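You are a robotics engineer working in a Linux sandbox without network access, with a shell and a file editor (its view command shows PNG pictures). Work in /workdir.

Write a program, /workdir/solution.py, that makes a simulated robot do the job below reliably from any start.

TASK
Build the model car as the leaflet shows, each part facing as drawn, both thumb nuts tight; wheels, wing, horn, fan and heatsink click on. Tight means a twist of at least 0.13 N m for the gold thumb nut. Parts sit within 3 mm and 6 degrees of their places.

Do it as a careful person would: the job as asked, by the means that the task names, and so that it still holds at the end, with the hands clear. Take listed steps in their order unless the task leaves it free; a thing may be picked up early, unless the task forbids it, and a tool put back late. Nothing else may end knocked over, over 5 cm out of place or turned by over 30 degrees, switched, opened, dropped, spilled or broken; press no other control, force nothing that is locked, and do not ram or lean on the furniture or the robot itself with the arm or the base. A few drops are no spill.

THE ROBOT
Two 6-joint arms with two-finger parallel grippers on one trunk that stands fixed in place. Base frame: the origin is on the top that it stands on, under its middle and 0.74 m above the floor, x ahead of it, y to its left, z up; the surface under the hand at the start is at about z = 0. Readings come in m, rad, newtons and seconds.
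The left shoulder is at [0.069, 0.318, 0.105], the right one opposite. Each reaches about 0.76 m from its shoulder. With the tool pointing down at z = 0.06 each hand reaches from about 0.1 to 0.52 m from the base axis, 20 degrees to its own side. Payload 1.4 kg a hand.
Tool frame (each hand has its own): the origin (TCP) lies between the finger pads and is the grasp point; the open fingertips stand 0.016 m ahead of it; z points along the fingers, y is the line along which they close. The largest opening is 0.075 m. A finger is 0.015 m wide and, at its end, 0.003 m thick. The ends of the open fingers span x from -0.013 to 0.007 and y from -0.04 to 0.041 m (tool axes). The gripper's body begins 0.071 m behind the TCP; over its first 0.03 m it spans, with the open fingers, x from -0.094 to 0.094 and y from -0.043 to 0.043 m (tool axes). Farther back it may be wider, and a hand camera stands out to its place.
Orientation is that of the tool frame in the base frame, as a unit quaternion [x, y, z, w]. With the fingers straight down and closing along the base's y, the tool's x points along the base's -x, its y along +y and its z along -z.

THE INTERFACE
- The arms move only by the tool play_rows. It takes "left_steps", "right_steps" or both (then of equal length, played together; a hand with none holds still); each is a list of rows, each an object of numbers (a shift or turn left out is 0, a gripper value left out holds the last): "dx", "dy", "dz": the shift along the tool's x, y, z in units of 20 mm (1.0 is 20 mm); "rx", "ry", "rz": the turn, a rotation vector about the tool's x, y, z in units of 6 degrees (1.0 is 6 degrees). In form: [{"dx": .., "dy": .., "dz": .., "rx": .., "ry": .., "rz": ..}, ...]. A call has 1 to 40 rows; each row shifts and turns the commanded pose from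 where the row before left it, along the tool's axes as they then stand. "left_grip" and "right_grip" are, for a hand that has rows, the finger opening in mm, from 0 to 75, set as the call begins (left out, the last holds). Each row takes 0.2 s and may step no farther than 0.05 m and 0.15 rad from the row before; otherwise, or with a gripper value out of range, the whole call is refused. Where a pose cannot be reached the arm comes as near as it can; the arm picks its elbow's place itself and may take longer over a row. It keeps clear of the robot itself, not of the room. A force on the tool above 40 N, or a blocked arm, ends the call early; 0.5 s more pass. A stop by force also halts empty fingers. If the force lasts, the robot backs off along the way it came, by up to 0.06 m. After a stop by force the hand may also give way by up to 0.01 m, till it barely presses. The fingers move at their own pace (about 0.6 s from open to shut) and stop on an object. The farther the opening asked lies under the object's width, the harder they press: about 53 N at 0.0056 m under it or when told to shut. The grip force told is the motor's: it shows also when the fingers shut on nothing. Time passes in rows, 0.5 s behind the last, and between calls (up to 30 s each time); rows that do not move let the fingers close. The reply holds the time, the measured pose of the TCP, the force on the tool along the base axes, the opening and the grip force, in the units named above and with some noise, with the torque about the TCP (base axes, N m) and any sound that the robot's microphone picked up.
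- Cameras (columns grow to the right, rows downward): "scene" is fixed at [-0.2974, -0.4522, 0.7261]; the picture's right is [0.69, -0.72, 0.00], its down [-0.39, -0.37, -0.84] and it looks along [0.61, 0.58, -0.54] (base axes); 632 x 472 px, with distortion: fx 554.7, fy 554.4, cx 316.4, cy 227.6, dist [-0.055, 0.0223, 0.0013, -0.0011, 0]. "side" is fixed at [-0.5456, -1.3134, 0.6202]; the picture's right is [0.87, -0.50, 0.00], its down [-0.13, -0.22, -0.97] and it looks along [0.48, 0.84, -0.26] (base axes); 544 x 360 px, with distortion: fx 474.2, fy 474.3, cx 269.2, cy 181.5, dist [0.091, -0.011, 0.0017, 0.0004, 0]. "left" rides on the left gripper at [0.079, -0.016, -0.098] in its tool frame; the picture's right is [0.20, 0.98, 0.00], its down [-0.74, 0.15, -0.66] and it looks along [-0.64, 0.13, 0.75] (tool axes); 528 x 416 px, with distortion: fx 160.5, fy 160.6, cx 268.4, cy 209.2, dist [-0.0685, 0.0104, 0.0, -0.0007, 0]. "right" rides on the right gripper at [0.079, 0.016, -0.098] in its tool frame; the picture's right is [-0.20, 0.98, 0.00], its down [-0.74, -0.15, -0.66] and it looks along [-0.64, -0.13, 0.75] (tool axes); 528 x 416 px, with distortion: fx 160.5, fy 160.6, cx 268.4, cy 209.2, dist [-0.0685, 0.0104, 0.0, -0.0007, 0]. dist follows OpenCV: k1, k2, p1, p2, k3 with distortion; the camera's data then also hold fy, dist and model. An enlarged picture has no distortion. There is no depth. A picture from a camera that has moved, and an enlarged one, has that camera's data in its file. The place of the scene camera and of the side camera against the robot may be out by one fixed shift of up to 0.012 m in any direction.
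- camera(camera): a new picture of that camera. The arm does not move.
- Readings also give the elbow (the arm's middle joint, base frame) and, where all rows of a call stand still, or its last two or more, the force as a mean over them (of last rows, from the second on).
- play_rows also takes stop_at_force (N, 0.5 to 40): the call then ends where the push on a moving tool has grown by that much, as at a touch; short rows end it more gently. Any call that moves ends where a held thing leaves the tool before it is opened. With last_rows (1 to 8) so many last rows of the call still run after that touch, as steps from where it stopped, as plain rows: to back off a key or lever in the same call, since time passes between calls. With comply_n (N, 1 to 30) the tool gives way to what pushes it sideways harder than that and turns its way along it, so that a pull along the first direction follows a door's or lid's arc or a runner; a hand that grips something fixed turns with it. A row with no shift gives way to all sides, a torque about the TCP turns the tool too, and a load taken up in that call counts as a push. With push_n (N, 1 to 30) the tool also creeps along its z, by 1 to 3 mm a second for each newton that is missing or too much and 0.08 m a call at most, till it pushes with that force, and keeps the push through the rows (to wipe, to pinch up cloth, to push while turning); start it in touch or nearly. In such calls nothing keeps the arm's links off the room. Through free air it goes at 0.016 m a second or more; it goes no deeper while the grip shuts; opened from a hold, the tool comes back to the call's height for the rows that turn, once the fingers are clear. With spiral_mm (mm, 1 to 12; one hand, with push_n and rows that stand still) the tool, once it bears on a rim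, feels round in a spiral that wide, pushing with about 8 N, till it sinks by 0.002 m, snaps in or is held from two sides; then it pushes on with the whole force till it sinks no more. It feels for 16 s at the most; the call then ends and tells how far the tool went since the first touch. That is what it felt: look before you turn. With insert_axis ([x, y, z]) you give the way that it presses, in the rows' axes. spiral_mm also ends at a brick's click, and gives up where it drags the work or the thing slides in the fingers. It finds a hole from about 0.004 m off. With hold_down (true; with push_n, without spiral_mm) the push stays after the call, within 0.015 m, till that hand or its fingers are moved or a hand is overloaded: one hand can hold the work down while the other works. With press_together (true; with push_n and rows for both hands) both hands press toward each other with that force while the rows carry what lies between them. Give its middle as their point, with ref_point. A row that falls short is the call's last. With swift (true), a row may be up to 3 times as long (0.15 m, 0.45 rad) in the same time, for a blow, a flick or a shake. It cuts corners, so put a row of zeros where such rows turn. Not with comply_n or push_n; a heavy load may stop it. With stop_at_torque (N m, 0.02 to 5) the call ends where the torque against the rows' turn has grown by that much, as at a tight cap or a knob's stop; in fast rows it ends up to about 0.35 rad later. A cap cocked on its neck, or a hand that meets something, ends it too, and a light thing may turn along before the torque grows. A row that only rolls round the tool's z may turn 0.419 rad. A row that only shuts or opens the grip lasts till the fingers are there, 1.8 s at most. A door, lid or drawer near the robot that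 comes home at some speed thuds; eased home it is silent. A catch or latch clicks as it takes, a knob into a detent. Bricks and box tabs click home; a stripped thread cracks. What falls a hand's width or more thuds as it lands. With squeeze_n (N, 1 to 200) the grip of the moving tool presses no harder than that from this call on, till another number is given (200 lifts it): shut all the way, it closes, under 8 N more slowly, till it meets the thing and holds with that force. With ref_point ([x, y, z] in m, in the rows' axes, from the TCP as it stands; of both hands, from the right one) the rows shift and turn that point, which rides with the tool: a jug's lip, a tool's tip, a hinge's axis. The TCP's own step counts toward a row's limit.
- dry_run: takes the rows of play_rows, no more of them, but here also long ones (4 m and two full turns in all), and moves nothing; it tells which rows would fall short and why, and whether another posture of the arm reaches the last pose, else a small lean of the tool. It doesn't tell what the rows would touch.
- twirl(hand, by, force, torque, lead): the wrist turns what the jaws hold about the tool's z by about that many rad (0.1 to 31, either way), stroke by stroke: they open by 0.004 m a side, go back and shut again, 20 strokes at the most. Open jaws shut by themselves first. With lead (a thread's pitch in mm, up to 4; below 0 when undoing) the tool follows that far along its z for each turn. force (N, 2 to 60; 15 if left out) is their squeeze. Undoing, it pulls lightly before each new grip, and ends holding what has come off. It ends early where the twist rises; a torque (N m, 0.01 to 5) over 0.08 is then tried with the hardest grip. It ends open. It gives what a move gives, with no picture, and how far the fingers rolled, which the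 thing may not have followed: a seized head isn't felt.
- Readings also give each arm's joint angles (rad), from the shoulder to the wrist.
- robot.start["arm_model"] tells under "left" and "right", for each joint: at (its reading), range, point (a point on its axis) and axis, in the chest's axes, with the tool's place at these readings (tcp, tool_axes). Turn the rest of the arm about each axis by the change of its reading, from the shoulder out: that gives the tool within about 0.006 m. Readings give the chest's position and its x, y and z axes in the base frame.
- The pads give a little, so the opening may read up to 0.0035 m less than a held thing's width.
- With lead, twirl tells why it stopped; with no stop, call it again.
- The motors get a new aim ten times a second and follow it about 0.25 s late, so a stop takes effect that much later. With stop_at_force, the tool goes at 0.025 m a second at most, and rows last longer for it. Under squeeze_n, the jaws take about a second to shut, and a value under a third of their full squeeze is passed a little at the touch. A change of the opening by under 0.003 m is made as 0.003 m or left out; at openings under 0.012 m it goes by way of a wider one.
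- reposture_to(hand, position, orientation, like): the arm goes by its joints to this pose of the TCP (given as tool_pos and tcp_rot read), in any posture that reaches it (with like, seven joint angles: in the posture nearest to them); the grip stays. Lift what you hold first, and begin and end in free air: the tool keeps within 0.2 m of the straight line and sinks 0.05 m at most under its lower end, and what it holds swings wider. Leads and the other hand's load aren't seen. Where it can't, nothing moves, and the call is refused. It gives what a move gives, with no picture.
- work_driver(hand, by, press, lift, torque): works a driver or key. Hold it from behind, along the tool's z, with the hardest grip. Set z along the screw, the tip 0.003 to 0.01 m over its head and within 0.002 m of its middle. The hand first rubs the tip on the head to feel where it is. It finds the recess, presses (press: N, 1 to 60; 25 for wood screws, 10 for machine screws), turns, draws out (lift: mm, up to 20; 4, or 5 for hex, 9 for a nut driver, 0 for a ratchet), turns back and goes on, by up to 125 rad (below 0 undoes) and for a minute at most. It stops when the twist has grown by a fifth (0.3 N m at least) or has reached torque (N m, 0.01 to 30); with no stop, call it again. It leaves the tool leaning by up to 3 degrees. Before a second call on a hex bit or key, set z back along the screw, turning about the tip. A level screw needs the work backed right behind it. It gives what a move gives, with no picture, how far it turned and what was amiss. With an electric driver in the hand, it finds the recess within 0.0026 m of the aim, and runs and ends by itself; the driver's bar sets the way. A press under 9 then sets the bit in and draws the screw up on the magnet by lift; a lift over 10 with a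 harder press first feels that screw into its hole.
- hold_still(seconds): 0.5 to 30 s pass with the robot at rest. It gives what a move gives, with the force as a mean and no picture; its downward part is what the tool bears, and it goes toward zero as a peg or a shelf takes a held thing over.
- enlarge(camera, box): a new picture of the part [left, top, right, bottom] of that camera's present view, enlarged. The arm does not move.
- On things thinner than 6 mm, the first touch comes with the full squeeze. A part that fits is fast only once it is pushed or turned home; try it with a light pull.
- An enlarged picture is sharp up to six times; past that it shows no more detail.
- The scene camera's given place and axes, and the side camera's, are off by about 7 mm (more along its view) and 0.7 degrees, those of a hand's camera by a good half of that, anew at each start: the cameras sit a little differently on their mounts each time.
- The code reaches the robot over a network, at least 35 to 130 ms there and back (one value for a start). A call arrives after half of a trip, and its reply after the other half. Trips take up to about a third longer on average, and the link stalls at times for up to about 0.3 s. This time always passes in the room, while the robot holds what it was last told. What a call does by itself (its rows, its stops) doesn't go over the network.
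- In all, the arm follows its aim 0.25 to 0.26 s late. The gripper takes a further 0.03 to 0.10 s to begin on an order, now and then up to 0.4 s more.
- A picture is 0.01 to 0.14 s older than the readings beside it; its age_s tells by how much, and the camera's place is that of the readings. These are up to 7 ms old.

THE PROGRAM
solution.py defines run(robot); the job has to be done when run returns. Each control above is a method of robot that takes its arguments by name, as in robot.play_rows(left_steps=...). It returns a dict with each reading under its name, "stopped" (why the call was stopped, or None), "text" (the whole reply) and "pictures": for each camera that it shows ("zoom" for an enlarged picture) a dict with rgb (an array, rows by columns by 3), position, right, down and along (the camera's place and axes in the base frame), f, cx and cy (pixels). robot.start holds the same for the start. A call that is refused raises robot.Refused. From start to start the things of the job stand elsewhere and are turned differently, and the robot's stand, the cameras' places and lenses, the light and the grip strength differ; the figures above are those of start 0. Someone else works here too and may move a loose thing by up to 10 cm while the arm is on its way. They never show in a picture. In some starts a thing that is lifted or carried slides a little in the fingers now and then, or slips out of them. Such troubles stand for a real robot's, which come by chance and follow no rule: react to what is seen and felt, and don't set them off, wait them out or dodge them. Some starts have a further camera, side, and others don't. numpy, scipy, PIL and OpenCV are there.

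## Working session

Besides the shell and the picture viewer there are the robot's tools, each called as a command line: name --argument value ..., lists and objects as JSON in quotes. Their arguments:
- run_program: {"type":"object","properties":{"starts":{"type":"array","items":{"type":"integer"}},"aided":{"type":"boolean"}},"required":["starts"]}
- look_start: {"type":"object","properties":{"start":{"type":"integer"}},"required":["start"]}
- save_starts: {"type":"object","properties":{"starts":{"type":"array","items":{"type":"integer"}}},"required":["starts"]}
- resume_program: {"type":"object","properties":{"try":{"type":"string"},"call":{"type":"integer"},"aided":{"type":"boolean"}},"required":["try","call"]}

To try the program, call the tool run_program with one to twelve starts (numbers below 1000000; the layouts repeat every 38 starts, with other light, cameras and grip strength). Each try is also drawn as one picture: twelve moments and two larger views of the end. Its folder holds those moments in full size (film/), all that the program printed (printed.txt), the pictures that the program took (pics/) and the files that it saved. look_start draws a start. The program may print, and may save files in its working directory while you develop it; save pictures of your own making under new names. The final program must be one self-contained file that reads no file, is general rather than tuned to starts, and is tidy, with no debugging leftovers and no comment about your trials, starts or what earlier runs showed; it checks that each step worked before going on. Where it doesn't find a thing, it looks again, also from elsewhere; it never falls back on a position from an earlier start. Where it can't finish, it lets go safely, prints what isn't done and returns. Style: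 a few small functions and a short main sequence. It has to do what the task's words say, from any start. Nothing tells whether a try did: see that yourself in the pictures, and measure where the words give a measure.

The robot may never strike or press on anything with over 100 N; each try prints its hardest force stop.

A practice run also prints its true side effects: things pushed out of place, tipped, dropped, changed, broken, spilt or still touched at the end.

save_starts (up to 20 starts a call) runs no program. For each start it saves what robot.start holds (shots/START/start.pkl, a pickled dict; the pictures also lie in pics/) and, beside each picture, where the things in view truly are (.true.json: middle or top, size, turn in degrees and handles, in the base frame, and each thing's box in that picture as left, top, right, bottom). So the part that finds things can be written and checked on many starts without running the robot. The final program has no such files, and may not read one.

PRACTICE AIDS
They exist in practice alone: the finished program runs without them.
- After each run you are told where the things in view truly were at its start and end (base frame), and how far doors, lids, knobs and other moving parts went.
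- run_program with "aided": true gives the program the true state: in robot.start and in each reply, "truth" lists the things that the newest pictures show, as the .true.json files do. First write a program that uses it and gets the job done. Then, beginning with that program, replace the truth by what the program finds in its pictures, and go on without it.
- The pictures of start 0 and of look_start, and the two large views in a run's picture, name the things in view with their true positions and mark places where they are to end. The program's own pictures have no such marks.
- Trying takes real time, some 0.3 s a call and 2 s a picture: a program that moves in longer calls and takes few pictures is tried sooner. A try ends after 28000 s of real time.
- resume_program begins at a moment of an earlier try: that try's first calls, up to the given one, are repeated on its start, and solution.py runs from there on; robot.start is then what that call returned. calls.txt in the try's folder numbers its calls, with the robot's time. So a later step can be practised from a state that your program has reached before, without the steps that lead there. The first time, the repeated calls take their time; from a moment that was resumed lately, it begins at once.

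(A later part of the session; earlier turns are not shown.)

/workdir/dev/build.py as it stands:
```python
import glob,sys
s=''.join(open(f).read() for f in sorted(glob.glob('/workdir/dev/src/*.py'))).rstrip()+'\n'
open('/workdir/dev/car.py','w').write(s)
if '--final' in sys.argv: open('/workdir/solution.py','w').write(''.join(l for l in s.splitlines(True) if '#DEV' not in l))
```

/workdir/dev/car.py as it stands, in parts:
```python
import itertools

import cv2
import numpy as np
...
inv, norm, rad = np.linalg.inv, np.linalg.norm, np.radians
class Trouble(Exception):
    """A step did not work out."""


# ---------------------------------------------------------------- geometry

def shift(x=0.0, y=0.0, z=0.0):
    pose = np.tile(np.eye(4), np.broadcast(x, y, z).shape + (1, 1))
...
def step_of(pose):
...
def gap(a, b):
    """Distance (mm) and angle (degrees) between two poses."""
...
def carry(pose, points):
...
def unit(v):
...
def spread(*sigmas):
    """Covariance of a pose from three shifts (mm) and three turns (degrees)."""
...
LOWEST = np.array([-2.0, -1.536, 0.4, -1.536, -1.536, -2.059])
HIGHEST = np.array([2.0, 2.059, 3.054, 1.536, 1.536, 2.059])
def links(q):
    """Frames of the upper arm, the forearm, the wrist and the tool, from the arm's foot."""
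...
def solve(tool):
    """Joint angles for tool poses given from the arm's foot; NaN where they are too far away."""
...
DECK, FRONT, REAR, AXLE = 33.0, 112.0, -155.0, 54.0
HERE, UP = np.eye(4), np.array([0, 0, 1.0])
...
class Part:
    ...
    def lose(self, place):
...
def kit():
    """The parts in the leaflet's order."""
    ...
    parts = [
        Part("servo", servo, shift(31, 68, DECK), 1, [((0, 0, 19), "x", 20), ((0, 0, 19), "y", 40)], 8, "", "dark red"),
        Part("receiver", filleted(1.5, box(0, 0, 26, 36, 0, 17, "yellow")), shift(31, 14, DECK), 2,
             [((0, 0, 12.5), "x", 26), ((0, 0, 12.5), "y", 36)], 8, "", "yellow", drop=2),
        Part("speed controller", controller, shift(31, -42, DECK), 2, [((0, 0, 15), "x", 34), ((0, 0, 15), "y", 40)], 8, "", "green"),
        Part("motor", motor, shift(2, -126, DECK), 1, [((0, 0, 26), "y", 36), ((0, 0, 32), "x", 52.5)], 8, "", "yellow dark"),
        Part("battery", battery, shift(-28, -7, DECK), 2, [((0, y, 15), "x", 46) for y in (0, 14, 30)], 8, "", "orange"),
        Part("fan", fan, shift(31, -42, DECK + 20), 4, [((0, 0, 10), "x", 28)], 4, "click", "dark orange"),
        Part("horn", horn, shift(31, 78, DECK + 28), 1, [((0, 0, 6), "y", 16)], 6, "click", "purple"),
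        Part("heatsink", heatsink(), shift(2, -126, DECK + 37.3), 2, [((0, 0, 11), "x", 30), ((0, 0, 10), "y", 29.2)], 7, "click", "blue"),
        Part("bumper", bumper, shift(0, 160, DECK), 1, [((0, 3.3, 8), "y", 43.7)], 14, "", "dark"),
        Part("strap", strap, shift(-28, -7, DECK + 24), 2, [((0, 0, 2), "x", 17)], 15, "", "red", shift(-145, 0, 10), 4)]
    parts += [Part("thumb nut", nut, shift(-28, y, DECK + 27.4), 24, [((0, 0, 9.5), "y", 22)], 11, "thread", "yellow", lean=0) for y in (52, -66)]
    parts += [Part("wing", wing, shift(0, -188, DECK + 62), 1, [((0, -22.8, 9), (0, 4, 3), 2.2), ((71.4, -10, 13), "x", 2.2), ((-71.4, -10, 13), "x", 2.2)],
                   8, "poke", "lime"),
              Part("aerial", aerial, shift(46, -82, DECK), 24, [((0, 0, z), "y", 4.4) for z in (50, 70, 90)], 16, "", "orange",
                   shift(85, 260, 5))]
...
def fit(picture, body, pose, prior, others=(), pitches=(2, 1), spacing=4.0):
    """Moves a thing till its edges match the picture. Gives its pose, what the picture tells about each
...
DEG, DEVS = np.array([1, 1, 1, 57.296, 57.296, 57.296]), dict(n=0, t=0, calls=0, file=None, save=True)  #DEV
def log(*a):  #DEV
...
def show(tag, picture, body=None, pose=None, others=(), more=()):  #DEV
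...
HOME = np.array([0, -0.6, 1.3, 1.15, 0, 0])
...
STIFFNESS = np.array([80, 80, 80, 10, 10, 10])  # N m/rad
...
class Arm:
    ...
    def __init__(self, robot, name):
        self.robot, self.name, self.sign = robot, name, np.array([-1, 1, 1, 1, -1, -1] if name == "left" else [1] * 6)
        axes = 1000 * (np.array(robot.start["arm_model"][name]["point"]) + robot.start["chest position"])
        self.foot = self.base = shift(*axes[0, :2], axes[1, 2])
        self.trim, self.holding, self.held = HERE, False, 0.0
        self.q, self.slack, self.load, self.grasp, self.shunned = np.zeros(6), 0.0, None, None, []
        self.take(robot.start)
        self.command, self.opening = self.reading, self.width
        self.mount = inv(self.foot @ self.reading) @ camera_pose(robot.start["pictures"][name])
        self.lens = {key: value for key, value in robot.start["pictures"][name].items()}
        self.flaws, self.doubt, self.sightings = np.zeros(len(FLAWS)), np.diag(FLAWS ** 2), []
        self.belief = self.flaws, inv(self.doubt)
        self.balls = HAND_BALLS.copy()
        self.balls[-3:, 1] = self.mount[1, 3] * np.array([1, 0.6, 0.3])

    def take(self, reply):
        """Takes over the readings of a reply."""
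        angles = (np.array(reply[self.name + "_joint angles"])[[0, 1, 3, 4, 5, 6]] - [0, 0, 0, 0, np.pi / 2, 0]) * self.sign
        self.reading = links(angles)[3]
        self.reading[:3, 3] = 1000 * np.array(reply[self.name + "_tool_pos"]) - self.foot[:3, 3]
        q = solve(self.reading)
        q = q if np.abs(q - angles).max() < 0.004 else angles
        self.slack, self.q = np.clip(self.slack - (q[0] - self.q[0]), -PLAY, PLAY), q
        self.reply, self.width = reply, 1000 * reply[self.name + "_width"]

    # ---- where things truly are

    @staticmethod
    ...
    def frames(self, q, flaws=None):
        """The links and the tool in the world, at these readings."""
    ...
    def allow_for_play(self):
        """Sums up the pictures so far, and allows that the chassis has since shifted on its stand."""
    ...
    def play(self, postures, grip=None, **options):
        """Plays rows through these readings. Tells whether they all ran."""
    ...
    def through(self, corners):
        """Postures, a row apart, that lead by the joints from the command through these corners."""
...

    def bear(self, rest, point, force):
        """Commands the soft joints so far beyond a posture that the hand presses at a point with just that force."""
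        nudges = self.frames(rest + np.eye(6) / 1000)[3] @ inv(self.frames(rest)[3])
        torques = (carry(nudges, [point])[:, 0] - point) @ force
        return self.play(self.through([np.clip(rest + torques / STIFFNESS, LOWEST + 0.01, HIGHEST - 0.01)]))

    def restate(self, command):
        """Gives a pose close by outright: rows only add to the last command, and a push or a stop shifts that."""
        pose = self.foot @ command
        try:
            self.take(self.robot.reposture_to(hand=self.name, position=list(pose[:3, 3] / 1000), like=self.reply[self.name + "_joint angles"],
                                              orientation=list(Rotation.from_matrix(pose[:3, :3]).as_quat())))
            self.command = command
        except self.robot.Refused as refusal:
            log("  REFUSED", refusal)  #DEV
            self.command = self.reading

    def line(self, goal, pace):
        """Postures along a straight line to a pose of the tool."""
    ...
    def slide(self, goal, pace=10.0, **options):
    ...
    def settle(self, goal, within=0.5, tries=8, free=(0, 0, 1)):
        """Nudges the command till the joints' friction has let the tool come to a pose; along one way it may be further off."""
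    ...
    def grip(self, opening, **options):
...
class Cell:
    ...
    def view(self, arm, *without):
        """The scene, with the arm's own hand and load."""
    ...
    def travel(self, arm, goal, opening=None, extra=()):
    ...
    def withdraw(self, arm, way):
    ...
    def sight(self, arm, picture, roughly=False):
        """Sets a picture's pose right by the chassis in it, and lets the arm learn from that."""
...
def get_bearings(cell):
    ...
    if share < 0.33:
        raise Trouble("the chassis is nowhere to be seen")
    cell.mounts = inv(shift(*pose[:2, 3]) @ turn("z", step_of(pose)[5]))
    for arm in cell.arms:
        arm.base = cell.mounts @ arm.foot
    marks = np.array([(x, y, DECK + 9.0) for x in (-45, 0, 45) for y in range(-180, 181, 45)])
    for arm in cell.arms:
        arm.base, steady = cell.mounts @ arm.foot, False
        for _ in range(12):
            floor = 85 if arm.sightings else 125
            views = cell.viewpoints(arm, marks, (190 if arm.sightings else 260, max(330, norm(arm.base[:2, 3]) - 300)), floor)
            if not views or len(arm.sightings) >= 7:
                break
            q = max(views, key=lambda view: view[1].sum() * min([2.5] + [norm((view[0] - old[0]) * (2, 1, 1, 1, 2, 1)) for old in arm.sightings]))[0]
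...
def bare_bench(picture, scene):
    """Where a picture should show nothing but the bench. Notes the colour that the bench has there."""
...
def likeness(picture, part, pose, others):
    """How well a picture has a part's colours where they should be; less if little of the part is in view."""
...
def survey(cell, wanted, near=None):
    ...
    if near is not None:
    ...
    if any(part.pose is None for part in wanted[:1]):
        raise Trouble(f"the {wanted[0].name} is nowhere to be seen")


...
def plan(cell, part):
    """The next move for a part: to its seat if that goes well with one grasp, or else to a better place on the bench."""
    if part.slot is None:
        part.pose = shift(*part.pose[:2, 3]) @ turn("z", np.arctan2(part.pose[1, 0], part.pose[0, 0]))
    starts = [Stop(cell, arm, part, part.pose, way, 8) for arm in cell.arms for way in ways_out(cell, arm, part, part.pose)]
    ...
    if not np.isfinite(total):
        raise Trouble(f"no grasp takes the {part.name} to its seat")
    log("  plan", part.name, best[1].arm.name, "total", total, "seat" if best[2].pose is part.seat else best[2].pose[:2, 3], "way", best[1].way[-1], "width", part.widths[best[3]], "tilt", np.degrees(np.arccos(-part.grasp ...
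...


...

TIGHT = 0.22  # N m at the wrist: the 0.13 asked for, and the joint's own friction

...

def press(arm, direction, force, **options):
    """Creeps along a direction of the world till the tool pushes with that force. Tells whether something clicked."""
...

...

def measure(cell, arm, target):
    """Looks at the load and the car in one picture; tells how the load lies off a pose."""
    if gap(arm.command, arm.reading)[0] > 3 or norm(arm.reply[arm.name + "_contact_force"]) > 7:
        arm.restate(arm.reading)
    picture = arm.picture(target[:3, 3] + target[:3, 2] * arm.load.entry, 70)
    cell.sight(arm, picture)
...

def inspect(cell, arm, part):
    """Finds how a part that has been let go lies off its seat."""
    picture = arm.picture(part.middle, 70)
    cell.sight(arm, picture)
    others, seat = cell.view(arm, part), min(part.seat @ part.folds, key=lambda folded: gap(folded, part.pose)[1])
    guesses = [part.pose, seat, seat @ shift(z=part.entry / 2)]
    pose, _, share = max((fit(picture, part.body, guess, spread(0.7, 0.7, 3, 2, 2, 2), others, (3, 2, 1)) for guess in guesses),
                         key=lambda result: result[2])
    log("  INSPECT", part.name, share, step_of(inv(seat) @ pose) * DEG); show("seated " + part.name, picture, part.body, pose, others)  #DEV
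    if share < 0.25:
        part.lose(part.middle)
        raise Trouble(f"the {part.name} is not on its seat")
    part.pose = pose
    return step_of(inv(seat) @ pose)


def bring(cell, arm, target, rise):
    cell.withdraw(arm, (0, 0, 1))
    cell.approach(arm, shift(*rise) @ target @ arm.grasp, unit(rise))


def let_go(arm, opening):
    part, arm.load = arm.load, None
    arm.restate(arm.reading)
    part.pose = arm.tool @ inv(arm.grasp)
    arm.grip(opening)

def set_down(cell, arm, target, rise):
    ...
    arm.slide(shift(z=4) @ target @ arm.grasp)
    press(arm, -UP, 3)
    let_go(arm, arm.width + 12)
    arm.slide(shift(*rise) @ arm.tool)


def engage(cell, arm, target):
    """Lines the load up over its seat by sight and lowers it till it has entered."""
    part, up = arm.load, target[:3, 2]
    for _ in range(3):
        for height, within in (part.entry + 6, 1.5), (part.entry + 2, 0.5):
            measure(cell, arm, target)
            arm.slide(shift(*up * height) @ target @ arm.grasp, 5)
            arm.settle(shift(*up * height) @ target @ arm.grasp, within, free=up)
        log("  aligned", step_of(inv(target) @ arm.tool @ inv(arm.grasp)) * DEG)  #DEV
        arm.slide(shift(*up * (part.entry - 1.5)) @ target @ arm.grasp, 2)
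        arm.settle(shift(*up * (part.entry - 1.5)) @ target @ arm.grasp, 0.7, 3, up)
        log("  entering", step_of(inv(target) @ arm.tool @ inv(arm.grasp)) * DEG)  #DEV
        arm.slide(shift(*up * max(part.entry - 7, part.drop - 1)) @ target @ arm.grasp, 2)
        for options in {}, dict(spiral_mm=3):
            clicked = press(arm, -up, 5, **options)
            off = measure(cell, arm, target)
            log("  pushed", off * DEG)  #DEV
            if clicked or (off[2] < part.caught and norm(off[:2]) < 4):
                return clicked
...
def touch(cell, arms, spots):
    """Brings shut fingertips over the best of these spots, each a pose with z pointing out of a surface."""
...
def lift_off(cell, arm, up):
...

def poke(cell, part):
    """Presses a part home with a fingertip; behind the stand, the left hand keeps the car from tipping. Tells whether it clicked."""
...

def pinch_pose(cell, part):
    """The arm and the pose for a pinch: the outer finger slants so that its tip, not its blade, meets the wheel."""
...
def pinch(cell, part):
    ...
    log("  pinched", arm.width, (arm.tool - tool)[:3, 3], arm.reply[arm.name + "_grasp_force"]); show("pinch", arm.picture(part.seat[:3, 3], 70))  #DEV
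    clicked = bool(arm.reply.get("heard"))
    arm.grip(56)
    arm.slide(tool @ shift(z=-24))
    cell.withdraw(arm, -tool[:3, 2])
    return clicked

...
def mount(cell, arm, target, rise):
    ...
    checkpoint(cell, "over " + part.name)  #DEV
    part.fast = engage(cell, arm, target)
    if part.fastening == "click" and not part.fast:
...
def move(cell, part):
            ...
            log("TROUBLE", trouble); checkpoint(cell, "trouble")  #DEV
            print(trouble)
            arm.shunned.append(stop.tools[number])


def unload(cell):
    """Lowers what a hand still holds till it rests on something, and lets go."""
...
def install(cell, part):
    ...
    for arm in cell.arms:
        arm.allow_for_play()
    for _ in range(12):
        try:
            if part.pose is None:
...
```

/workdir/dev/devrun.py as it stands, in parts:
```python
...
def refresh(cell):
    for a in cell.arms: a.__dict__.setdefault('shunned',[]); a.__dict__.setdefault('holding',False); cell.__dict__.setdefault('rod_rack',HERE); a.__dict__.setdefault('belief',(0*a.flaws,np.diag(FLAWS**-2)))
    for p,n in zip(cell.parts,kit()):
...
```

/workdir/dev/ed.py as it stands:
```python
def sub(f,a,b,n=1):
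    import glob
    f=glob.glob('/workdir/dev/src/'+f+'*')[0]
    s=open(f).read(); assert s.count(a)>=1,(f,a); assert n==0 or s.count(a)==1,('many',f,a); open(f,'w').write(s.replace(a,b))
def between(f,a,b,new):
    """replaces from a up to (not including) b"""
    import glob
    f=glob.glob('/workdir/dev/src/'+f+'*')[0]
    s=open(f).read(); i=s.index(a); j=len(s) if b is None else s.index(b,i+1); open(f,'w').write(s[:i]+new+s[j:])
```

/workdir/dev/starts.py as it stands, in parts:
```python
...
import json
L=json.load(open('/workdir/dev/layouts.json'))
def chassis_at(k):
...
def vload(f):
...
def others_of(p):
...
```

resume_program --try "036_start3" --call 363

```text
start 3: the program ran to its end; ended at 460 s after 33 calls; force stops 0; side effects: none; picture: runs/039_start3/film.png
truly, at the start (base frame, m): car motor middle [0.164, -0.159, 0.022], turned 29.0 degrees; steering servo middle [0.299, -0.022, 0.017], turned 84.0 degrees; yellow receiver middle [0.443, 0.379, 0.009], turned 71.0 degrees; green speed controller middle [0.081, 0.133, 0.012], turned 83.0 degrees; hardcase battery middle [0.23, -0.308, 0.012], turned -1.0 degrees; battery strap middle [0.245, -0.07, 0.012], turned -90.0 degrees; front bumper middle [0.332, 0.314, 0.008], turned 12.0 degrees; body post middle [0.475, 0.29, 0.04], turned -90.0 degrees; body post middle [0.475, 0.24, 0.04], turned -90.0 degrees; aerial tube middle [0.474, 0.187, 0.061], turned -90.0 degrees; motor heatsink middle [0.466, -0.259, 0.009], turned -58.0 degrees; steering horn middle [0.548, 0.321, 0.006], turned 118.0 degrees; cooling fan middle [0.521, 0.373, 0.006], turned 112.0 degrees; gold thumb nut middle [0.274, 0.122, 0.007], turned 160.0 degrees; gold thumb nut middle [0.323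, 0.124, 0.007], turned -104.0 degrees; rear wing middle [0.232, -0.425, 0.011], turned -63.0 degrees
truly, at the end (base frame, m): car motor middle [0.384, -0.197, 0.055], turned -90.0 degrees; steering servo middle [0.421, -0.002, 0.05], turned -90.0 degrees; yellow receiver middle [0.421, -0.056, 0.042], turned -89.0 degrees; green speed controller middle [0.422, -0.113, 0.045], turned 90.0 degrees; hardcase battery middle [0.362, -0.077, 0.045], turned 90.0 degrees; battery strap middle [0.245, -0.07, 0.012], turned -90.0 degrees; front bumper middle [0.332, 0.314, 0.008], turned 12.0 degrees; body post middle [0.475, 0.29, 0.04], turned -90.0 degrees; body post middle [0.475, 0.24, 0.04], turned -90.0 degrees; aerial tube middle [0.474, 0.187, 0.061], turned -90.0 degrees; motor heatsink middle [0.466, -0.259, 0.009], turned -58.0 degrees; steering horn middle [0.548, 0.321, 0.006], turned 118.0 degrees; cooling fan middle [0.422, -0.113, 0.059], turned 0.0 degrees; gold thumb nut middle [0.274, 0.122, 0.007], turned 160.0 degrees; gold thumb nut middle [0.323, 0.124, 0.007], turned -104.0 degrees; rear wing middle [0.232, -0.425, 0.011], turned -63.0 degrees
```

```bash
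cd /workdir && dev/lg
```

```text
[363] touch left [-25. 80. 33.] 0.0
[368] over cmd-q [-0.21 -0.23 -3.31] e [-4. 4. 6. -8. -8. 1.] F [3.8, -1.5, 1.9] tip [-24.87 80.67 38.7 ] None
[368] q [-38.58 42.89 61.7 76.24 0.1 -51.19]
[369] touch cmd-q [0.02 -0.12 -5.36] e [-0. 2. 18. -19. 0. -2.] F [3.1, -1.9, 4.3] tip [-24.91 80.86 34.09] None
[370] 7 cmd-q [-0.23 3.31 -19.31] e [-3. 37. 16. -17. -22. -2.] F [-0.7, 0.0, 6.3] tip [-24.36 81.68 33.49] None
[371] 14 cmd-q [1.01 9.91 -38.66] e [-0. 68. 39. -43. -51. 1.] F [-0.8, 0.0, 12.9] tip [-24.26 82.27 32.58] None
[372] wait cmd-q [1.01 9.91 -38.66] e [-0. 71. 36. -39. -51. 1.] F [-1.8, 0.9, 13.3] tip [-24.24 82.25 32.58] None
[373] eased cmd-q [0.6 1.1 -1.8] e [1. 6. -3. 3. -5. -1.] F [1.7, -1.1, 1.7] tip [-24.54 81.34 34.41] None
[374] up cmd-q [0.92 -0.29 3.53] e [0. -1. -12. 9. -2. 0.] F [-1.5, 1.5, -0.9] tip [-25.65 81.64 40.61] None
[375] restated cmd-q [-0.18 0.41 0.63] e [-0. -4. 4. -2. -2. -0.] F [-1.0, 1.5, -1.6] tip [-24.62 80.78 43.51] None
[376] touch cmd-q [0.11 -0.31 -1.46] e [-0. 4. -0. -2. -0. 1.] F [1.7, -2.3, 1.2] tip [-24.76 81.02 35.42] None
[377] 7 cmd-q [-0.33 3.63 -17.98] e [-2. 34. 15. -15. -22. 0.] F [4.9, -3.5, 9.4] tip [-24.34 81.64 33.51] None
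[378] 14 cmd-q [0.62 9.79 -38.5 ] e [-1. 70. 35. -38. -52. -1.] F [-0.9, -0.2, 14.0] tip [-24.61 82.11 32.5 ] None
[379] 19 cmd-q [-0.04 14.67 -52.68] e [-1. 96. 50. -52. -70. -1.] F [2.1, -1.6, 20.0] tip [-24.46 82.5 31.9 ] None
[380] 24 cmd-q [-1.15 19.56 -66.15] e [-1. 120. 66. -69. -88. 0.] F [-1.4, 0.4, 23.0] tip [-24.65 83.08 31.06] None
[381] wait cmd-q [-1.15 19.56 -66.15] e [-1. 120. 66. -69. -88. 0.] F [-0.9, 0.8, 23.5] tip [-24.65 83.08 31.06] None
[382] eased cmd-q [-0.1 1.08 -3.02] e [-1. 5. 4. -1. -7. -3.] F [2.1, -3.2, 2.1] tip [-24.77 81.61 34.12] None
[383] up cmd-q [3.48 -1.76 3.3 ] e [1. 5. -23. 6. -2. 1.] F [3.6, -3.0, -0.7] tip [-28.22 83.71 40.61] None
[384] restated cmd-q [0.38 0.14 0.1 ] e [0. 5. -8. 7. -2. 0.] F [-1.0, 1.3, -1.7] tip [-25.27 81.35 43.84] None
[385] touch cmd-q [-0.66 -0.03 -3.01] e [-1. 2. 9. -8. -0. -1.] F [0.0, 0.7, 0.4] tip [-24.82 81.13 37.14] None
[386] 7 cmd-q [-0.31 3.21 -16.26] e [-3. 29. 15. -15. -21. 1.] F [-3.4, 1.9, 4.2] tip [-24.61 82.46 33.51] None
[387] 14 cmd-q [0.33 10.37 -38.42] e [-1. 70. 37. -37. -52. -2.] F [-1.1, 0.4, 13.5] tip [-24.51 82.91 32.51] None
[388] 19 cmd-q [-0.12 14.93 -52.45] e [-1. 98. 49. -49. -72. 0.] F [-1.7, -0.1, 18.7] tip [-24.43 82.84 32.19] None
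[389] 24 cmd-q [-1.01 19.44 -65.53] e [-1. 125. 56. -59. -89. -1.] F [1.3, -1.3, 23.3] tip [-24.86 83.68 31.02] None
[390] 28 cmd-q [-2.74 23.54 -75.51] e [-2. 142. 69. -72. -104. 1.] F [-0.2, -0.5, 27.3] tip [-26.31 84.81 29.16] None
[391] 32 cmd-q [-5.84 28.49 -83.36] e [-2. 156. 83. -77. -116. -1.] F [1.9, -1.4, 29.7] tip [-26.41 85.4 25.29] None
[392] 35 cmd-q [-8.03 31.41 -93.73] e [-4. 173. 98. -96. -129. -3.] F [-4.2, 3.5, 32.7] tip [-27.07 85.98 23.8 ] None
[393] wait cmd-q [-7.03 32.61 -94.13] e [-1. 174. 99. -95. -129. -3.] F [-0.5, 0.6, 34.4] tip [-26.93 85.03 24.57] None
[394] NOTE left stopped in row 1 (left hand): the arm was blocked (hand on something outside); the commanded pose is now the measured one ['stops so f
[394] eased cmd-q [0. 0. 0.] e [-0. 2. -5. 3. 0. -0.] F [0.9, 0.0, 2.1] tip [-31.92 81.45 36.4 ] stopped in row 1 (left hand): the arm was blocked (ha
[395] NOTE left None ['stops so far: 1'] F [-5.2, 4.0, -0.7]
[395] up cmd-q [-2.16 -1.23 7.66] e [-1. -3. -23. 28. 12. -0.] F [-5.2, 4.0, -0.7] tip [-29.92 82.59 38.65] None
[396] restated cmd-q [0.14 -0.93 2.36] e [-1. -2. -6. 4. 2. -0.] F [-1.8, 0.2, -0.6] tip [-32.4 82.15 43.97] None
```

```bash
cd /workdir && grep -h "INSPECT\|TROUBLE" runs/036_start6/log.txt runs/036_start11/log.txt | sed 's/  */ /g' | cut -c1-120 | head; ls runs/0*/v*seated*.pkl | wc -l; ls runs/036*/v*seated*.pkl | tr '\n' ' '
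```

```text
[134 t167 c20] INSPECT servo 0.7 [ 0.05 -0.43 -1.26 0.71 -0.07 -0.82]
[174 t209 c23] INSPECT receiver 0.56 [ 1.44 -4. 6.01 -2.22 0.99 1.31]
[174 t209 c23] TROUBLE the receiver has missed its seat
[174 t209 c25] TROUBLE no grasp takes the receiver to its seat
[174 t209 c28] TROUBLE no grasp takes the receiver to its seat
[174 t209 c31] TROUBLE no grasp takes the receiver to its seat
[174 t209 c34] TROUBLE no grasp takes the receiver to its seat
[174 t209 c37] TROUBLE no grasp takes the receiver to its seat
[174 t209 c40] TROUBLE no grasp takes the receiver to its seat
[174 t209 c43] TROUBLE no grasp takes the receiver to its seat
62
runs/036_start11/v084_seated_servo.pkl runs/036_start11/v093_seated_receiver.pkl runs/036_start16/v049_seated_servo.pkl runs/036_start16/v057_seated_receiver.pkl runs/036_start16/v064_seated_speed_controller.pkl runs/036_start3/v048_seated_servo.pkl runs/036_start3/v055_seated_receiver.pkl runs/036_start3/v062_seated_speed_controller.pkl runs/036_start3/v069_seated_motor.pkl runs/036_start3/v076_seated_battery.pkl runs/036_start3/v092_seated_horn.pkl runs/036_start3/v093_seated_horn.pkl runs/036_start3/v095_seated_horn.pkl runs/036_start6/v050_seated_servo.pkl runs/036_start6/v057_seated_receiver.pkl 
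```

```bash
cd /workdir/dev && cat > /tmp/x.py <<'E'
import sys; sys.path.insert(0,'/workdir/dev')
from starts import *
import glob, car
from car import *
K=kit()
for f in sorted(glob.glob('/workdir/runs/0[23]*/v*seated*.pkl')):
    name=f.split('seated_')[1][:-4].replace('_',' ')
    if name in('thumb nut',): continue
    p=vload(f)
    if not p.extra: continue
    try: ot=others_of(p)
    except Exception as e: continue
    part=min((q for q in K if q.name==name),key=lambda q:gap(q.seat,p.at)[0])
    seat=min(part.seat@part.folds,key=lambda s:gap(s,p.at)[1]); bare_bench(p,ot)
    out=[]
    for g,pr in (seat,spread(.7,.7,.7,1,1,1.5)),(seat@shift(z=part.entry/2),spread(.7,.7,2,3,3,2)),(seat@shift(z=part.entry),spread(2,2,1,2,2,2)),(p.at,spread(.7,.7,1,2,2,2)):
        pose,_,s=fit(p,part.body,g,pr,ot,(2,1)); o=step_of(inv(seat)@pose)
        out.append(f'{s:.2f}/{likeness(p,part,pose,ot):.2f} z{o[2]:.1f} r{norm(o[:2]):.1f} t{np.degrees(norm(o[3:5])):.0f}')
    print(f.split('/')[3][:3],f.split('/')[3][9:],name[:6],' | '.join(out))
E
python3 /tmp/x.py; python3 mont.py /tmp/a.png 2 1 ../runs/036_start11/v093*.jpg ../runs/036_start6/v057*.jpg
```

```text
020 0 receiv 0.66/1.00 z0.2 r0.1 t2 | 0.67/1.00 z0.4 r0.2 t2 | 0.57/0.91 z6.5 r3.6 t3 | 0.63/1.00 z0.2 r0.3 t2
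020 0 speed  0.32/0.90 z-0.2 r0.8 t1 | 0.33/0.89 z0.2 r0.7 t1 | 0.28/0.81 z7.6 r3.4 t3 | 0.33/0.89 z-0.1 r0.8 t1
020 0 motor 0.60/0.92 z0.7 r0.1 t0 | 0.59/0.91 z1.0 r0.1 t1 | 0.59/0.90 z1.7 r0.7 t0 | 0.58/0.89 z1.0 r0.2 t0
020 0 batter 0.63/0.73 z0.5 r0.1 t0 | 0.63/0.73 z0.7 r0.2 t0 | 0.67/0.73 z1.2 r0.5 t1 | 0.64/0.73 z0.5 r0.1 t0
020 0 fan 0.55/0.90 z1.5 r1.0 t0 | 0.55/0.90 z1.9 r0.4 t0 | 0.56/0.91 z2.1 r0.1 t0 | 0.54/0.90 z1.6 r0.9 t0
022 0 fan 0.60/0.93 z1.2 r0.4 t0 | 0.53/0.94 z1.3 r0.4 t0 | 0.54/0.92 z1.8 r0.8 t0 | 0.55/0.94 z1.2 r0.4 t0
022 0 horn 0.65/0.96 z-0.2 r0.3 t1 | 0.65/0.96 z-0.1 r0.4 t1 | 0.62/0.94 z2.2 r1.6 t2 | 0.65/0.96 z-0.5 r0.4 t1
022 0 heatsi 0.81/0.93 z1.8 r3.8 t2 | 0.80/0.92 z2.7 r2.7 t4 | 0.81/0.92 z2.7 r3.4 t3 | 0.80/0.91 z3.4 r2.4 t4
022 0 bumper 0.60/0.32 z-0.2 r1.0 t1 | 0.59/0.32 z-0.1 r0.9 t1 | 0.35/0.35 z16.2 r2.9 t5 | 0.59/0.31 z-0.3 r1.0 t1
022 0 strap 0.75/0.99 z0.5 r0.1 t1 | 0.76/1.00 z1.7 r0.2 t2 | 0.56/0.91 z10.2 r0.4 t5 | 0.77/0.99 z0.8 r0.1 t2
031 0 fan 0.50/0.88 z0.5 r0.4 t0 | 0.44/0.83 z1.1 r0.7 t4 | 0.45/0.84 z1.3 r0.5 t4 | 0.50/0.83 z1.0 r0.6 t5
031 0 horn 0.64/0.97 z-0.3 r0.2 t1 | 0.63/0.97 z-0.3 r0.3 t2 | 0.60/0.94 z2.3 r1.7 t2 | 0.66/0.97 z-1.1 r0.9 t2
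031 0 heatsi 0.71/0.86 z0.5 r0.3 t0 | 0.71/0.87 z0.4 r0.7 t3 | 0.50/0.63 z5.8 r0.7 t1 | 0.67/0.83 z1.5 r0.3 t4
031 0 bumper 0.60/0.29 z-0.1 r1.0 t1 | 0.59/0.29 z0.1 r1.0 t1 | 0.34/0.33 z14.3 r2.5 t2 | 0.59/0.28 z-0.2 r1.0 t1
031 0 strap 0.74/0.99 z0.3 r0.3 t1 | 0.75/1.00 z1.2 r0.4 t2 | 0.54/0.91 z11.4 r0.9 t5 | 0.77/0.99 z0.8 r0.4 t2
031 0 wing 0.15/0.77 z1.3 r1.1 t3 | 0.30/0.96 z6.2 r0.6 t13 | 0.31/0.96 z6.5 r0.6 t13 | 0.38/0.97 z1.7 r7.0 t12
031 0 wing 0.19/0.97 z-0.1 r1.5 t1 | 0.24/0.98 z4.0 r1.9 t5 | 0.31/0.97 z7.0 r2.1 t6 | 0.54/0.99 z7.8 r2.0 t10
031 0 aerial 0.12/0.00 z-0.2 r0.5 t0 | 0.09/0.02 z9.5 r0.5 t4 | 0.15/0.00 z15.6 r0.7 t2 | 0.11/0.00 z8.4 r3.1 t2
031 0 body p 0.79/0.97 z-0.2 r0.2 t1 | 0.51/0.88 z4.6 r0.3 t2 | 0.28/0.63 z13.8 r0.5 t2 | 0.78/0.97 z-0.4 r0.5 t1
031 0 body p 0.82/0.94 z0.2 r0.3 t1 | 0.80/0.93 z3.3 r0.6 t1 | 0.70/0.94 z13.8 r1.8 t4 | 0.84/0.92 z2.0 r0.9 t1
031 0 wheel 0.16/0.59 z-1.2 r2.9 t1 | 0.14/0.61 z4.3 r4.4 t4 | 0.18/0.62 z15.6 r3.3 t2 | 0.19/0.61 z-3.2 r3.9 t2
032 0 wing 0.66/0.97 z3.0 r0.7 t2 | 0.65/0.96 z3.5 r0.2 t2 | 0.63/0.96 z4.0 r0.3 t1 | 0.64/0.96 z3.5 r0.3 t2
032 0 wing 0.63/0.99 z0.3 r0.6 t4 | 0.62/1.00 z0.7 r0.3 t7 | 0.59/0.98 z6.5 r2.5 t9 | 0.62/1.00 z0.6 r0.5 t8
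032 0 aerial 0.77/0.83 z1.0 r0.3 t0 | 0.68/0.67 z11.4 r0.5 t1 | 0.68/0.64 z16.1 r0.8 t3 | 0.76/0.80 z4.7 r0.6 t2
032 0 body p 0.77/0.96 z-0.5 r0.9 t1 | 0.63/0.96 z0.2 r1.2 t1 | 0.25/0.58 z14.5 r1.9 t2 | 0.78/0.98 z-1.4 r1.6 t1
032 0 body p 0.78/0.98 z-0.4 r0.2 t1 | 0.63/0.98 z0.6 r0.2 t2 | 0.30/0.61 z15.7 r2.1 t5 | 0.76/0.98 z-0.4 r0.2 t1
032 0 wheel 0.74/0.97 z-0.9 r0.7 t0 | 0.77/0.98 z-0.8 r0.7 t0 | 0.30/0.86 z11.0 r1.4 t8 | 0.75/0.98 z-1.0 r0.7 t1
034 0 wheel 0.80/0.99 z-0.1 r0.9 t0 | 0.47/0.76 z5.9 r0.2 t1 | 0.44/0.50 z12.6 r0.2 t1 | 0.82/0.99 z-0.0 r1.2 t0
035 0 wheel 0.49/0.98 z2.4 r1.3 t3 | 0.61/0.86 z2.8 r0.7 t8 | 0.44/0.63 z14.3 r0.3 t4 | 0.54/0.96 z4.7 r2.2 t8
035 0 wheel 0.55/0.98 z0.0 r0.2 t1 | 0.34/0.91 z1.7 r0.4 t7 | 0.36/0.43 z17.0 r0.8 t4 | 0.55/0.98 z-0.1 r0.3 t1
036 11 servo 0.46/0.68 z-0.4 r0.6 t1 | 0.46/0.68 z-0.3 r0.5 t1 | 0.48/0.69 z4.8 r2.0 t1 | 0.45/0.68 z-0.7 r0.7 t1
036 11 receiv 0.40/0.94 z1.0 r0.7 t1 | 0.44/0.93 z2.1 r0.1 t1 | 0.46/0.86 z10.2 r6.3 t5 | 0.46/0.86 z10.0 r6.1 t5
036 16 servo 0.48/0.74 z-0.4 r0.3 t0 | 0.48/0.73 z-0.3 r0.3 t1 | 0.47/0.75 z5.3 r2.5 t2 | 0.60/0.73 z-0.6 r0.8 t1
036 16 receiv 0.57/0.92 z0.7 r0.6 t1 | 0.56/0.93 z1.1 r0.5 t1 | 0.51/0.84 z10.0 r6.7 t5 | 0.55/0.92 z0.9 r0.6 t1
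036 16 speed  0.60/0.75 z-0.1 r1.1 t0 | 0.59/0.75 z0.0 r1.0 t1 | 0.45/0.69 z1.2 r5.7 t3 | 0.61/0.76 z-0.1 r1.3 t1
036 3 servo 0.68/0.90 z-0.6 r0.7 t0 | 0.66/0.91 z-0.6 r0.6 t0 | 0.65/0.90 z0.2 r0.4 t1 | 0.70/0.90 z-0.9 r1.2 t1
036 3 receiv 0.69/0.66 z0.8 r1.1 t1 | 0.64/0.66 z0.8 r1.1 t1 | 0.65/0.67 z2.8 r4.2 t4 | 0.66/0.66 z1.0 r1.6 t2
036 3 speed  0.50/0.95 z0.2 r0.2 t0 | 0.47/0.95 z0.4 r0.3 t0 | 0.47/0.93 z1.9 r1.7 t2 | 0.49/0.95 z0.3 r0.3 t0
036 3 motor 0.61/0.92 z1.4 r0.2 t0 | 0.62/0.93 z1.7 r0.3 t0 | 0.62/0.94 z2.2 r0.7 t1 | 0.59/0.93 z1.7 r0.4 t0
036 3 batter 0.75/0.86 z0.4 r0.5 t0 | 0.74/0.86 z0.5 r0.5 t0 | 0.76/0.85 z1.1 r0.7 t1 | 0.75/0.86 z0.5 r0.5 t0
036 3 horn 0.70/0.92 z0.6 r1.0 t0 | 0.69/0.91 z1.2 r0.5 t0 | 0.69/0.89 z2.8 r1.4 t1 | 0.74/0.93 z-0.1 r1.7 t1
036 3 horn 0.30/0.64 z-0.0 r0.7 t0 | 0.34/0.63 z-1.6 r2.1 t8 | 0.30/0.60 z5.4 r1.0 t8 | 0.32/0.64 z-2.6 r2.1 t7
036 3 horn 0.07/0.00 z0.2 r1.2 t0 | 0.05/0.00 z5.0 r0.9 t3 | 0.09/0.00 z6.2 r3.5 t4 | 0.08/0.00 z-3.1 r2.0 t8
036 6 servo 0.65/0.80 z-0.6 r0.1 t1 | 0.60/0.80 z-0.8 r0.1 t1 | 0.48/0.80 z5.0 r2.4 t2 | 0.69/0.80 z-1.5 r0.6 t1
036 6 receiv 0.58/0.95 z-0.6 r0.7 t2 | 0.61/0.90 z6.0 r4.3 t2 | 0.51/0.88 z8.0 r5.8 t4 | 0.51/0.89 z7.1 r5.2 t3
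```

View /tmp/a.png

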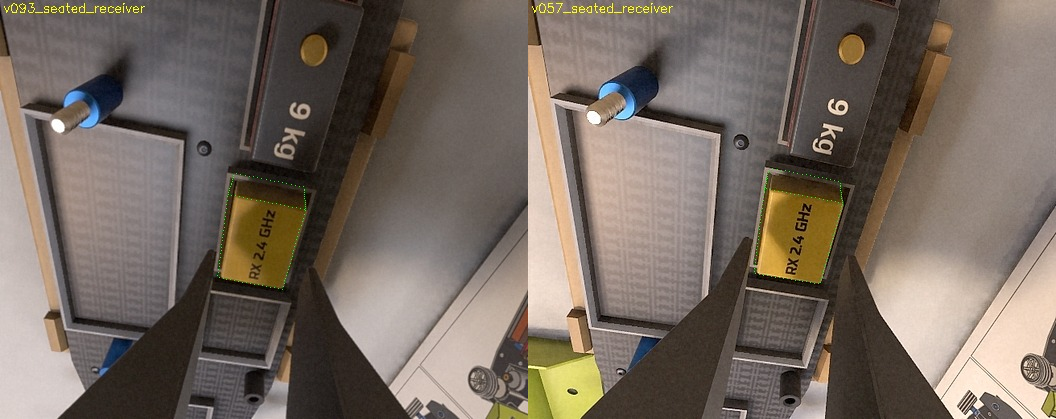

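```bash
cd /workdir && ls runs/003_start0/pics/*.png | tr '\n' ' '; python3 dev/mont.py /tmp/a.png 3 0.9 runs/003_start0/pics/00[2-7]_zoom.png
```

```text
runs/003_start0/pics/000_left.png runs/003_start0/pics/000_right.png runs/003_start0/pics/000_scene.png runs/003_start0/pics/000_side.png runs/003_start0/pics/001_zoom.png runs/003_start0/pics/002_zoom.png runs/003_start0/pics/003_zoom.png runs/003_start0/pics/004_zoom.png runs/003_start0/pics/005_zoom.png runs/003_start0/pics/006_zoom.png runs/003_start0/pics/007_zoom.png runs/003_start0/pics/008_zoom.png runs/003_start0/pics/009_zoom.png runs/003_start0/pics/010_zoom.png 
```

View /tmp/a.png

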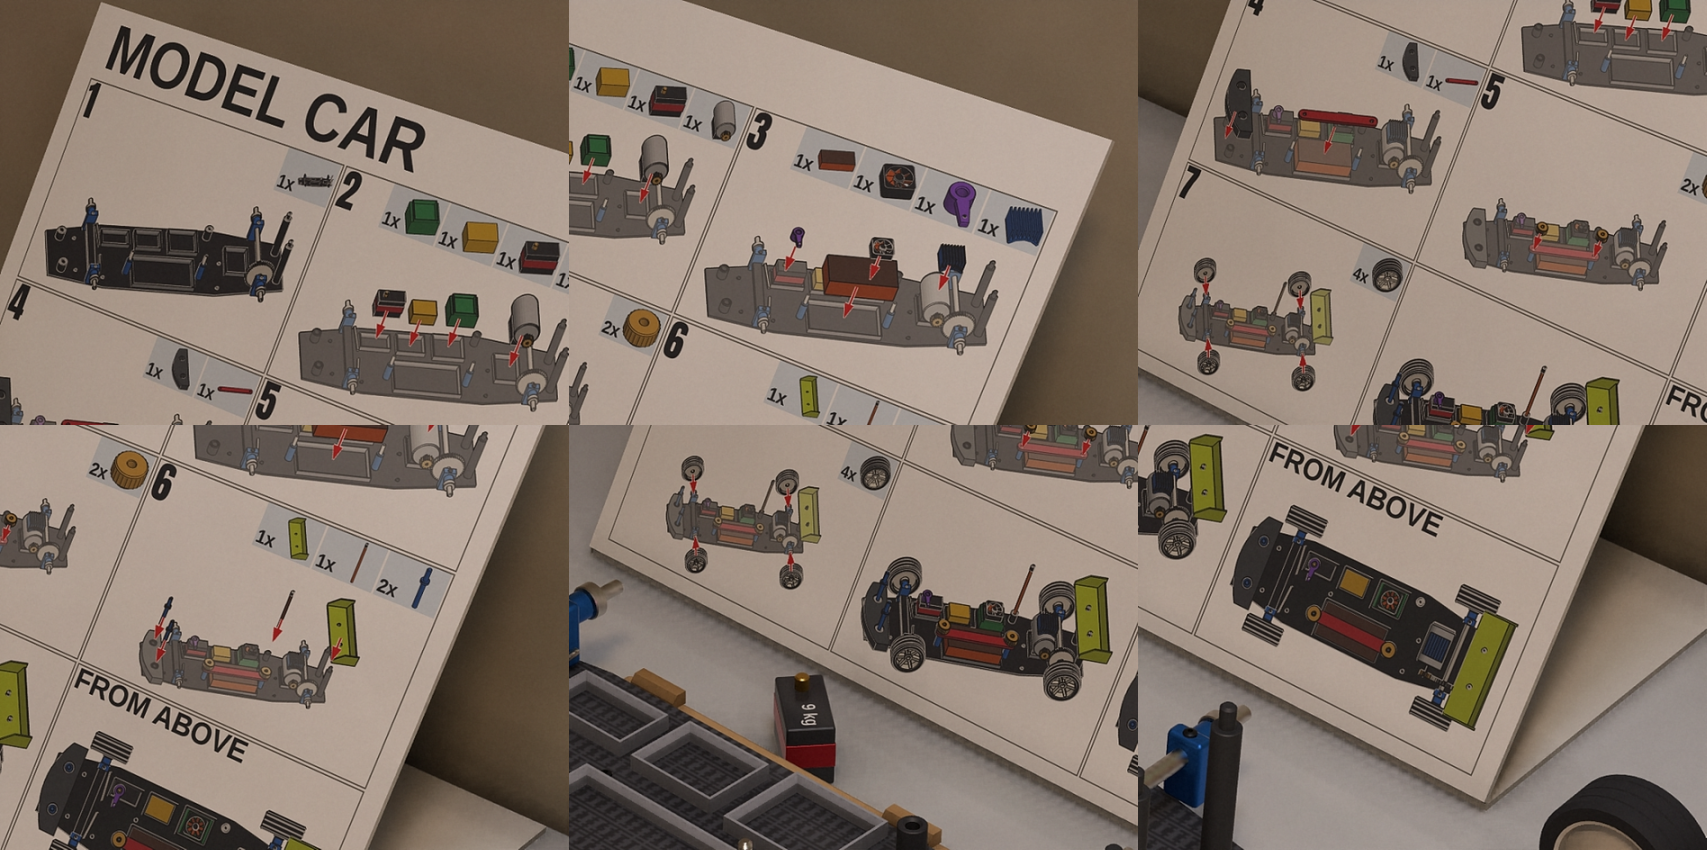

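```bash
cd /workdir/dev && cat > /tmp/e.py <<'E'
import sys; sys.path.insert(0,'/workdir/dev')
from ed import *
between('50','    def bear(self','    def restate(self','''    def bear(self, point, force):
        """Commands the soft joints so far beyond where they are that the hand presses at a point with just that force."""
        nudges = self.frames(self.q + np.eye(6) / 1000)[3] @ inv(self.frames(self.q)[3])
        torques = (carry(nudges, [point])[:, 0] - point) @ force
        return self.play(self.through([np.clip(self.q + torques / STIFFNESS, LOWEST + 0.01, HIGHEST - 0.01)]))

''')
sub('50','''        self.reply, self.width = reply, 1000 * reply[self.name + "_width"]
''','''        self.reply, self.width = reply, 1000 * reply[self.name + "_width"]
        for sound in re.findall(r"\\b(snap|pop)\\b", reply.get("text", "")):
            self.snapped = sound == "snap"
''')
sub('50','self.trim, self.holding, self.held = HERE, False, 0.0','self.trim, self.holding, self.snapped, self.held = HERE, False, False, 0.0')
sub('10','import itertools\n','import itertools\nimport re\n')
between('90','def press(arm','def measure(','''def creep(arm, direction, force, **options):
    """Creeps along a direction of the world till the tool pushes with that force."""
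    ahead = links(arm.line(shift(*direction) @ arm.tool, 10)[-1])[3]
    axis = unit((inv(arm.command) @ (ahead - links(arm.posture)[3]))[:3, 3])
    before = arm.tool  #DEV
    arm.play([solve(arm.command)] * 3, push_n=force, insert_axis=list(axis), **options)
    log("  crept", force, options, "moved", (arm.tool - before)[:3, 3], "F", arm.reply[arm.name + "_contact_force"])  #DEV


def press(arm, point, direction, forces):
    """Presses with one force after the other, till something snaps in or the hand slips away; then eases off."""
    start = arm.tool
    for force in forces:
        ran, moved = arm.bear(point, force * direction), (arm.tool - start)[:3, 3]
        log("  bore", force, "moved", moved, gap(arm.tool, start)[1], "F", arm.reply[arm.name + "_contact_force"])  #DEV
        if arm.snapped or not ran or moved @ direction > 11 or norm(np.cross(moved, direction)) > 5:
            break
    while force > 8:
        force = max(4, force - 12)
        arm.bear(point, force * direction)


''')
sub('90','''TIGHT = 0.22''','''CLICKING = 7, 13, 18, 23, 27, 31  # N
TIGHT = 0.22''')
between('90','def inspect(','def bring(','''def inspect(cell, arm, part):
    """Finds how a part that has been let go lies off its seat. One view tells little of distance, so the seat has the
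    benefit of the doubt."""
    picture = arm.picture(part.middle, 70)
    cell.sight(arm, picture)
    others, seat = cell.view(arm, part), min(part.seat @ part.folds, key=lambda folded: gap(folded, part.pose)[1])
    bare_bench(picture, others)
    trials = [(guess, spread(0.7, 0.7, 3, 2, 2, 2), 1) for guess in (part.pose, seat, seat @ shift(z=part.entry / 2))]
    if part.fastening != "thread":
        trials += [(seat, spread(0.7, 0.7, 0.7, 1, 1, 1.5), 1.2)]
    fits = [(*fit(picture, part.body, guess, doubt, others, (3, 2, 1))[::2], benefit) for guess, doubt, benefit in trials]
    pose, share, _ = max(fits, key=lambda result: result[1] * result[2] * (0.05 + likeness(picture, part, result[0], others)))
    log("  INSPECT", part.name, np.array([f[1] for f in fits]), share, step_of(inv(seat) @ pose) * DEG); show("seated " + part.name, picture, part.body, pose, others)  #DEV
    if share < 0.25:
        part.lose(part.middle)
        raise Trouble(f"the {part.name} is not on its seat")
    part.pose = pose
    return step_of(inv(seat) @ pose)


''')
sub('90','    press(arm, -UP, 3)\n','    creep(arm, -UP, 3)\n')
between('90','        for options in {}, dict(spiral_mm=3):','        arm.restate(arm.reading)\n        arm.slide(shift(*up * (part.entry + 8','''        for attempt in range(3):
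            if attempt < 2:
                press(arm, target[:3, 3], -up, [(5,), (7, 10)][attempt])
            else:
                creep(arm, -up, 5, spiral_mm=3)
            off = measure(cell, arm, target)
            log("  pushed", off * DEG)  #DEV
            if arm.snapped or (off[2] < part.caught and norm(off[:2]) < 4):
                return
''')
between('90','def poke(','def pinch_pose(','''def fingertip(arm):
    return carry(arm.tool, [(3.5, 0, 16)])[0]


def poke(cell, part):
    """Presses a part home with a fingertip; behind the stand, the left hand keeps the car from tipping. Tells whether it clicked."""
    (left, right), up = cell.arms, part.seat[:3, 2]
    cell.withdraw(cell.busy, up)
    if part.seat[1, 3] < -100 and part.fastening:
        touch(cell, [left], [shift(-25, 80, DECK), shift(-28, 25, DECK + 28), shift(31, 14, DECK + 17)])
        left.holding = True
        for force in 4, 10, 20:
            left.bear(fingertip(left), -force * UP)
    try:
        arm = touch(cell, [right] if left.holding else cell.arms, [part.seat @ shift(z=2.5 if part.name == "wing" else part.body.high[2])])
        arm.slide(shift(*-5 * up) @ arm.tool, 3)
        press(arm, fingertip(arm), -up, CLICKING if part.fastening else (5, 10))
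        lift_off(cell, arm, up)
    finally:
        if left.holding:
            left.bear(fingertip(left), -8 * UP)
            lift_off(cell, left, UP)
            cell.travel(right, HOME)
            left.holding, cell.busy = False, left
    return arm.snapped


''')
sub('90','''    clicked = bool(arm.reply.get("heard"))
    arm.grip(56)''','''    arm.grip(56)''')
sub('90','''    cell.withdraw(arm, -tool[:3, 2])
    return clicked''','''    cell.withdraw(arm, -tool[:3, 2])
    return arm.snapped''')
between('90','    part.fast = engage(','    arm.slide(shift(*rise) @ arm.tool)\n    checkpoint','''    engage(cell, arm, target)
    width = arm.width
    for regrips_left in range(2, -1, -1) if part.fastening == "click" else ():
        if not arm.snapped:
            press(arm, target[:3, 3], -up, CLICKING)
        if arm.snapped or not regrips_left:
            break
        tool = shift(*1.5 * up) @ target @ arm.grasp
        arm.grip(width + 5)
        arm.restate(arm.reading)
        arm.slide(tool)
        arm.settle(tool, 0.6, 4, (0, 0, 0))
        arm.grip(0)
        arm.grasp = inv(target) @ arm.tool
        log("  regripped", arm.width)  #DEV
    let_go(arm, width + 7)
    part.placed, part.fast = True, arm.snapped
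''')
sub('90','''    part, arm.load = arm.load, None
    arm.restate(arm.reading)
    part.pose = arm.tool @ inv(arm.grasp)
    arm.grip(opening)''','''    part, arm.load = arm.load, None
    part.pose = arm.tool @ inv(arm.grasp)
    arm.grip(opening)
    arm.restate(arm.reading)''')
sub('90','''        arm.allow_for_play()
''','''        arm.allow_for_play()
        arm.snapped = False
''')
sub('80','''    if part.slot is None:
        part.pose = shift''','''    if part.slot is None and part.pose[2, 3] < 6 and part.pose[2, 2] > 0.95:
        part.pose = shift''')
sub('30','[((0, 0, 6), "y", 16)], 6, "click"','[((0, 0, 7), "y", 16)], 6, "click"')
E
python3 /tmp/e.py && sed -i "s/a.__dict__.setdefault('holding',False);/a.__dict__.setdefault('holding',False); a.__dict__.setdefault('snapped',False);/" devrun.py && python3 build.py && grep -n "def mount" -A28 src/90* | head -5 && cd .. && dev/full
```

```text
337:def mount(cell, arm, target, rise):
338-    """Puts the load on its seat, and clicks it in if that can be done without letting go."""
339-    part, up = arm.load, target[:3, 2]
340-    bring(cell, arm, target, rise)
341-    checkpoint(cell, "over " + part.name)  #DEV
```

```bash
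cd /workdir/dev && cat > /tmp/e.py <<'E'
import sys; sys.path.insert(0,'/workdir/dev')
from ed import *
sub('10','''    """A step did not work out."""
''','''    """A step did not work out."""


class Impasse(Trouble):
    """A step did not work out, and is not likely to at another try."""
''')
sub('70','raise Trouble(f"the {wanted[0].name} is nowhere','raise Impasse(f"the {wanted[0].name} is nowhere')
sub('80','raise Trouble(f"no grasp takes','raise Impasse(f"no grasp takes')
sub('90','''    for _ in range(12):
        try:
            if part.pose is None:''','''    patience = 14
    while patience > 0:
        try:
            patience -= 1
            if part.pose is None:''')
sub('90','''            print(trouble)
            unload(cell)
''','''            print(trouble)
            patience -= 6 * isinstance(trouble, Impasse)
            unload(cell)
''')
E
python3 /tmp/e.py && cd .. && dev/full
```

```text
(no output)
```

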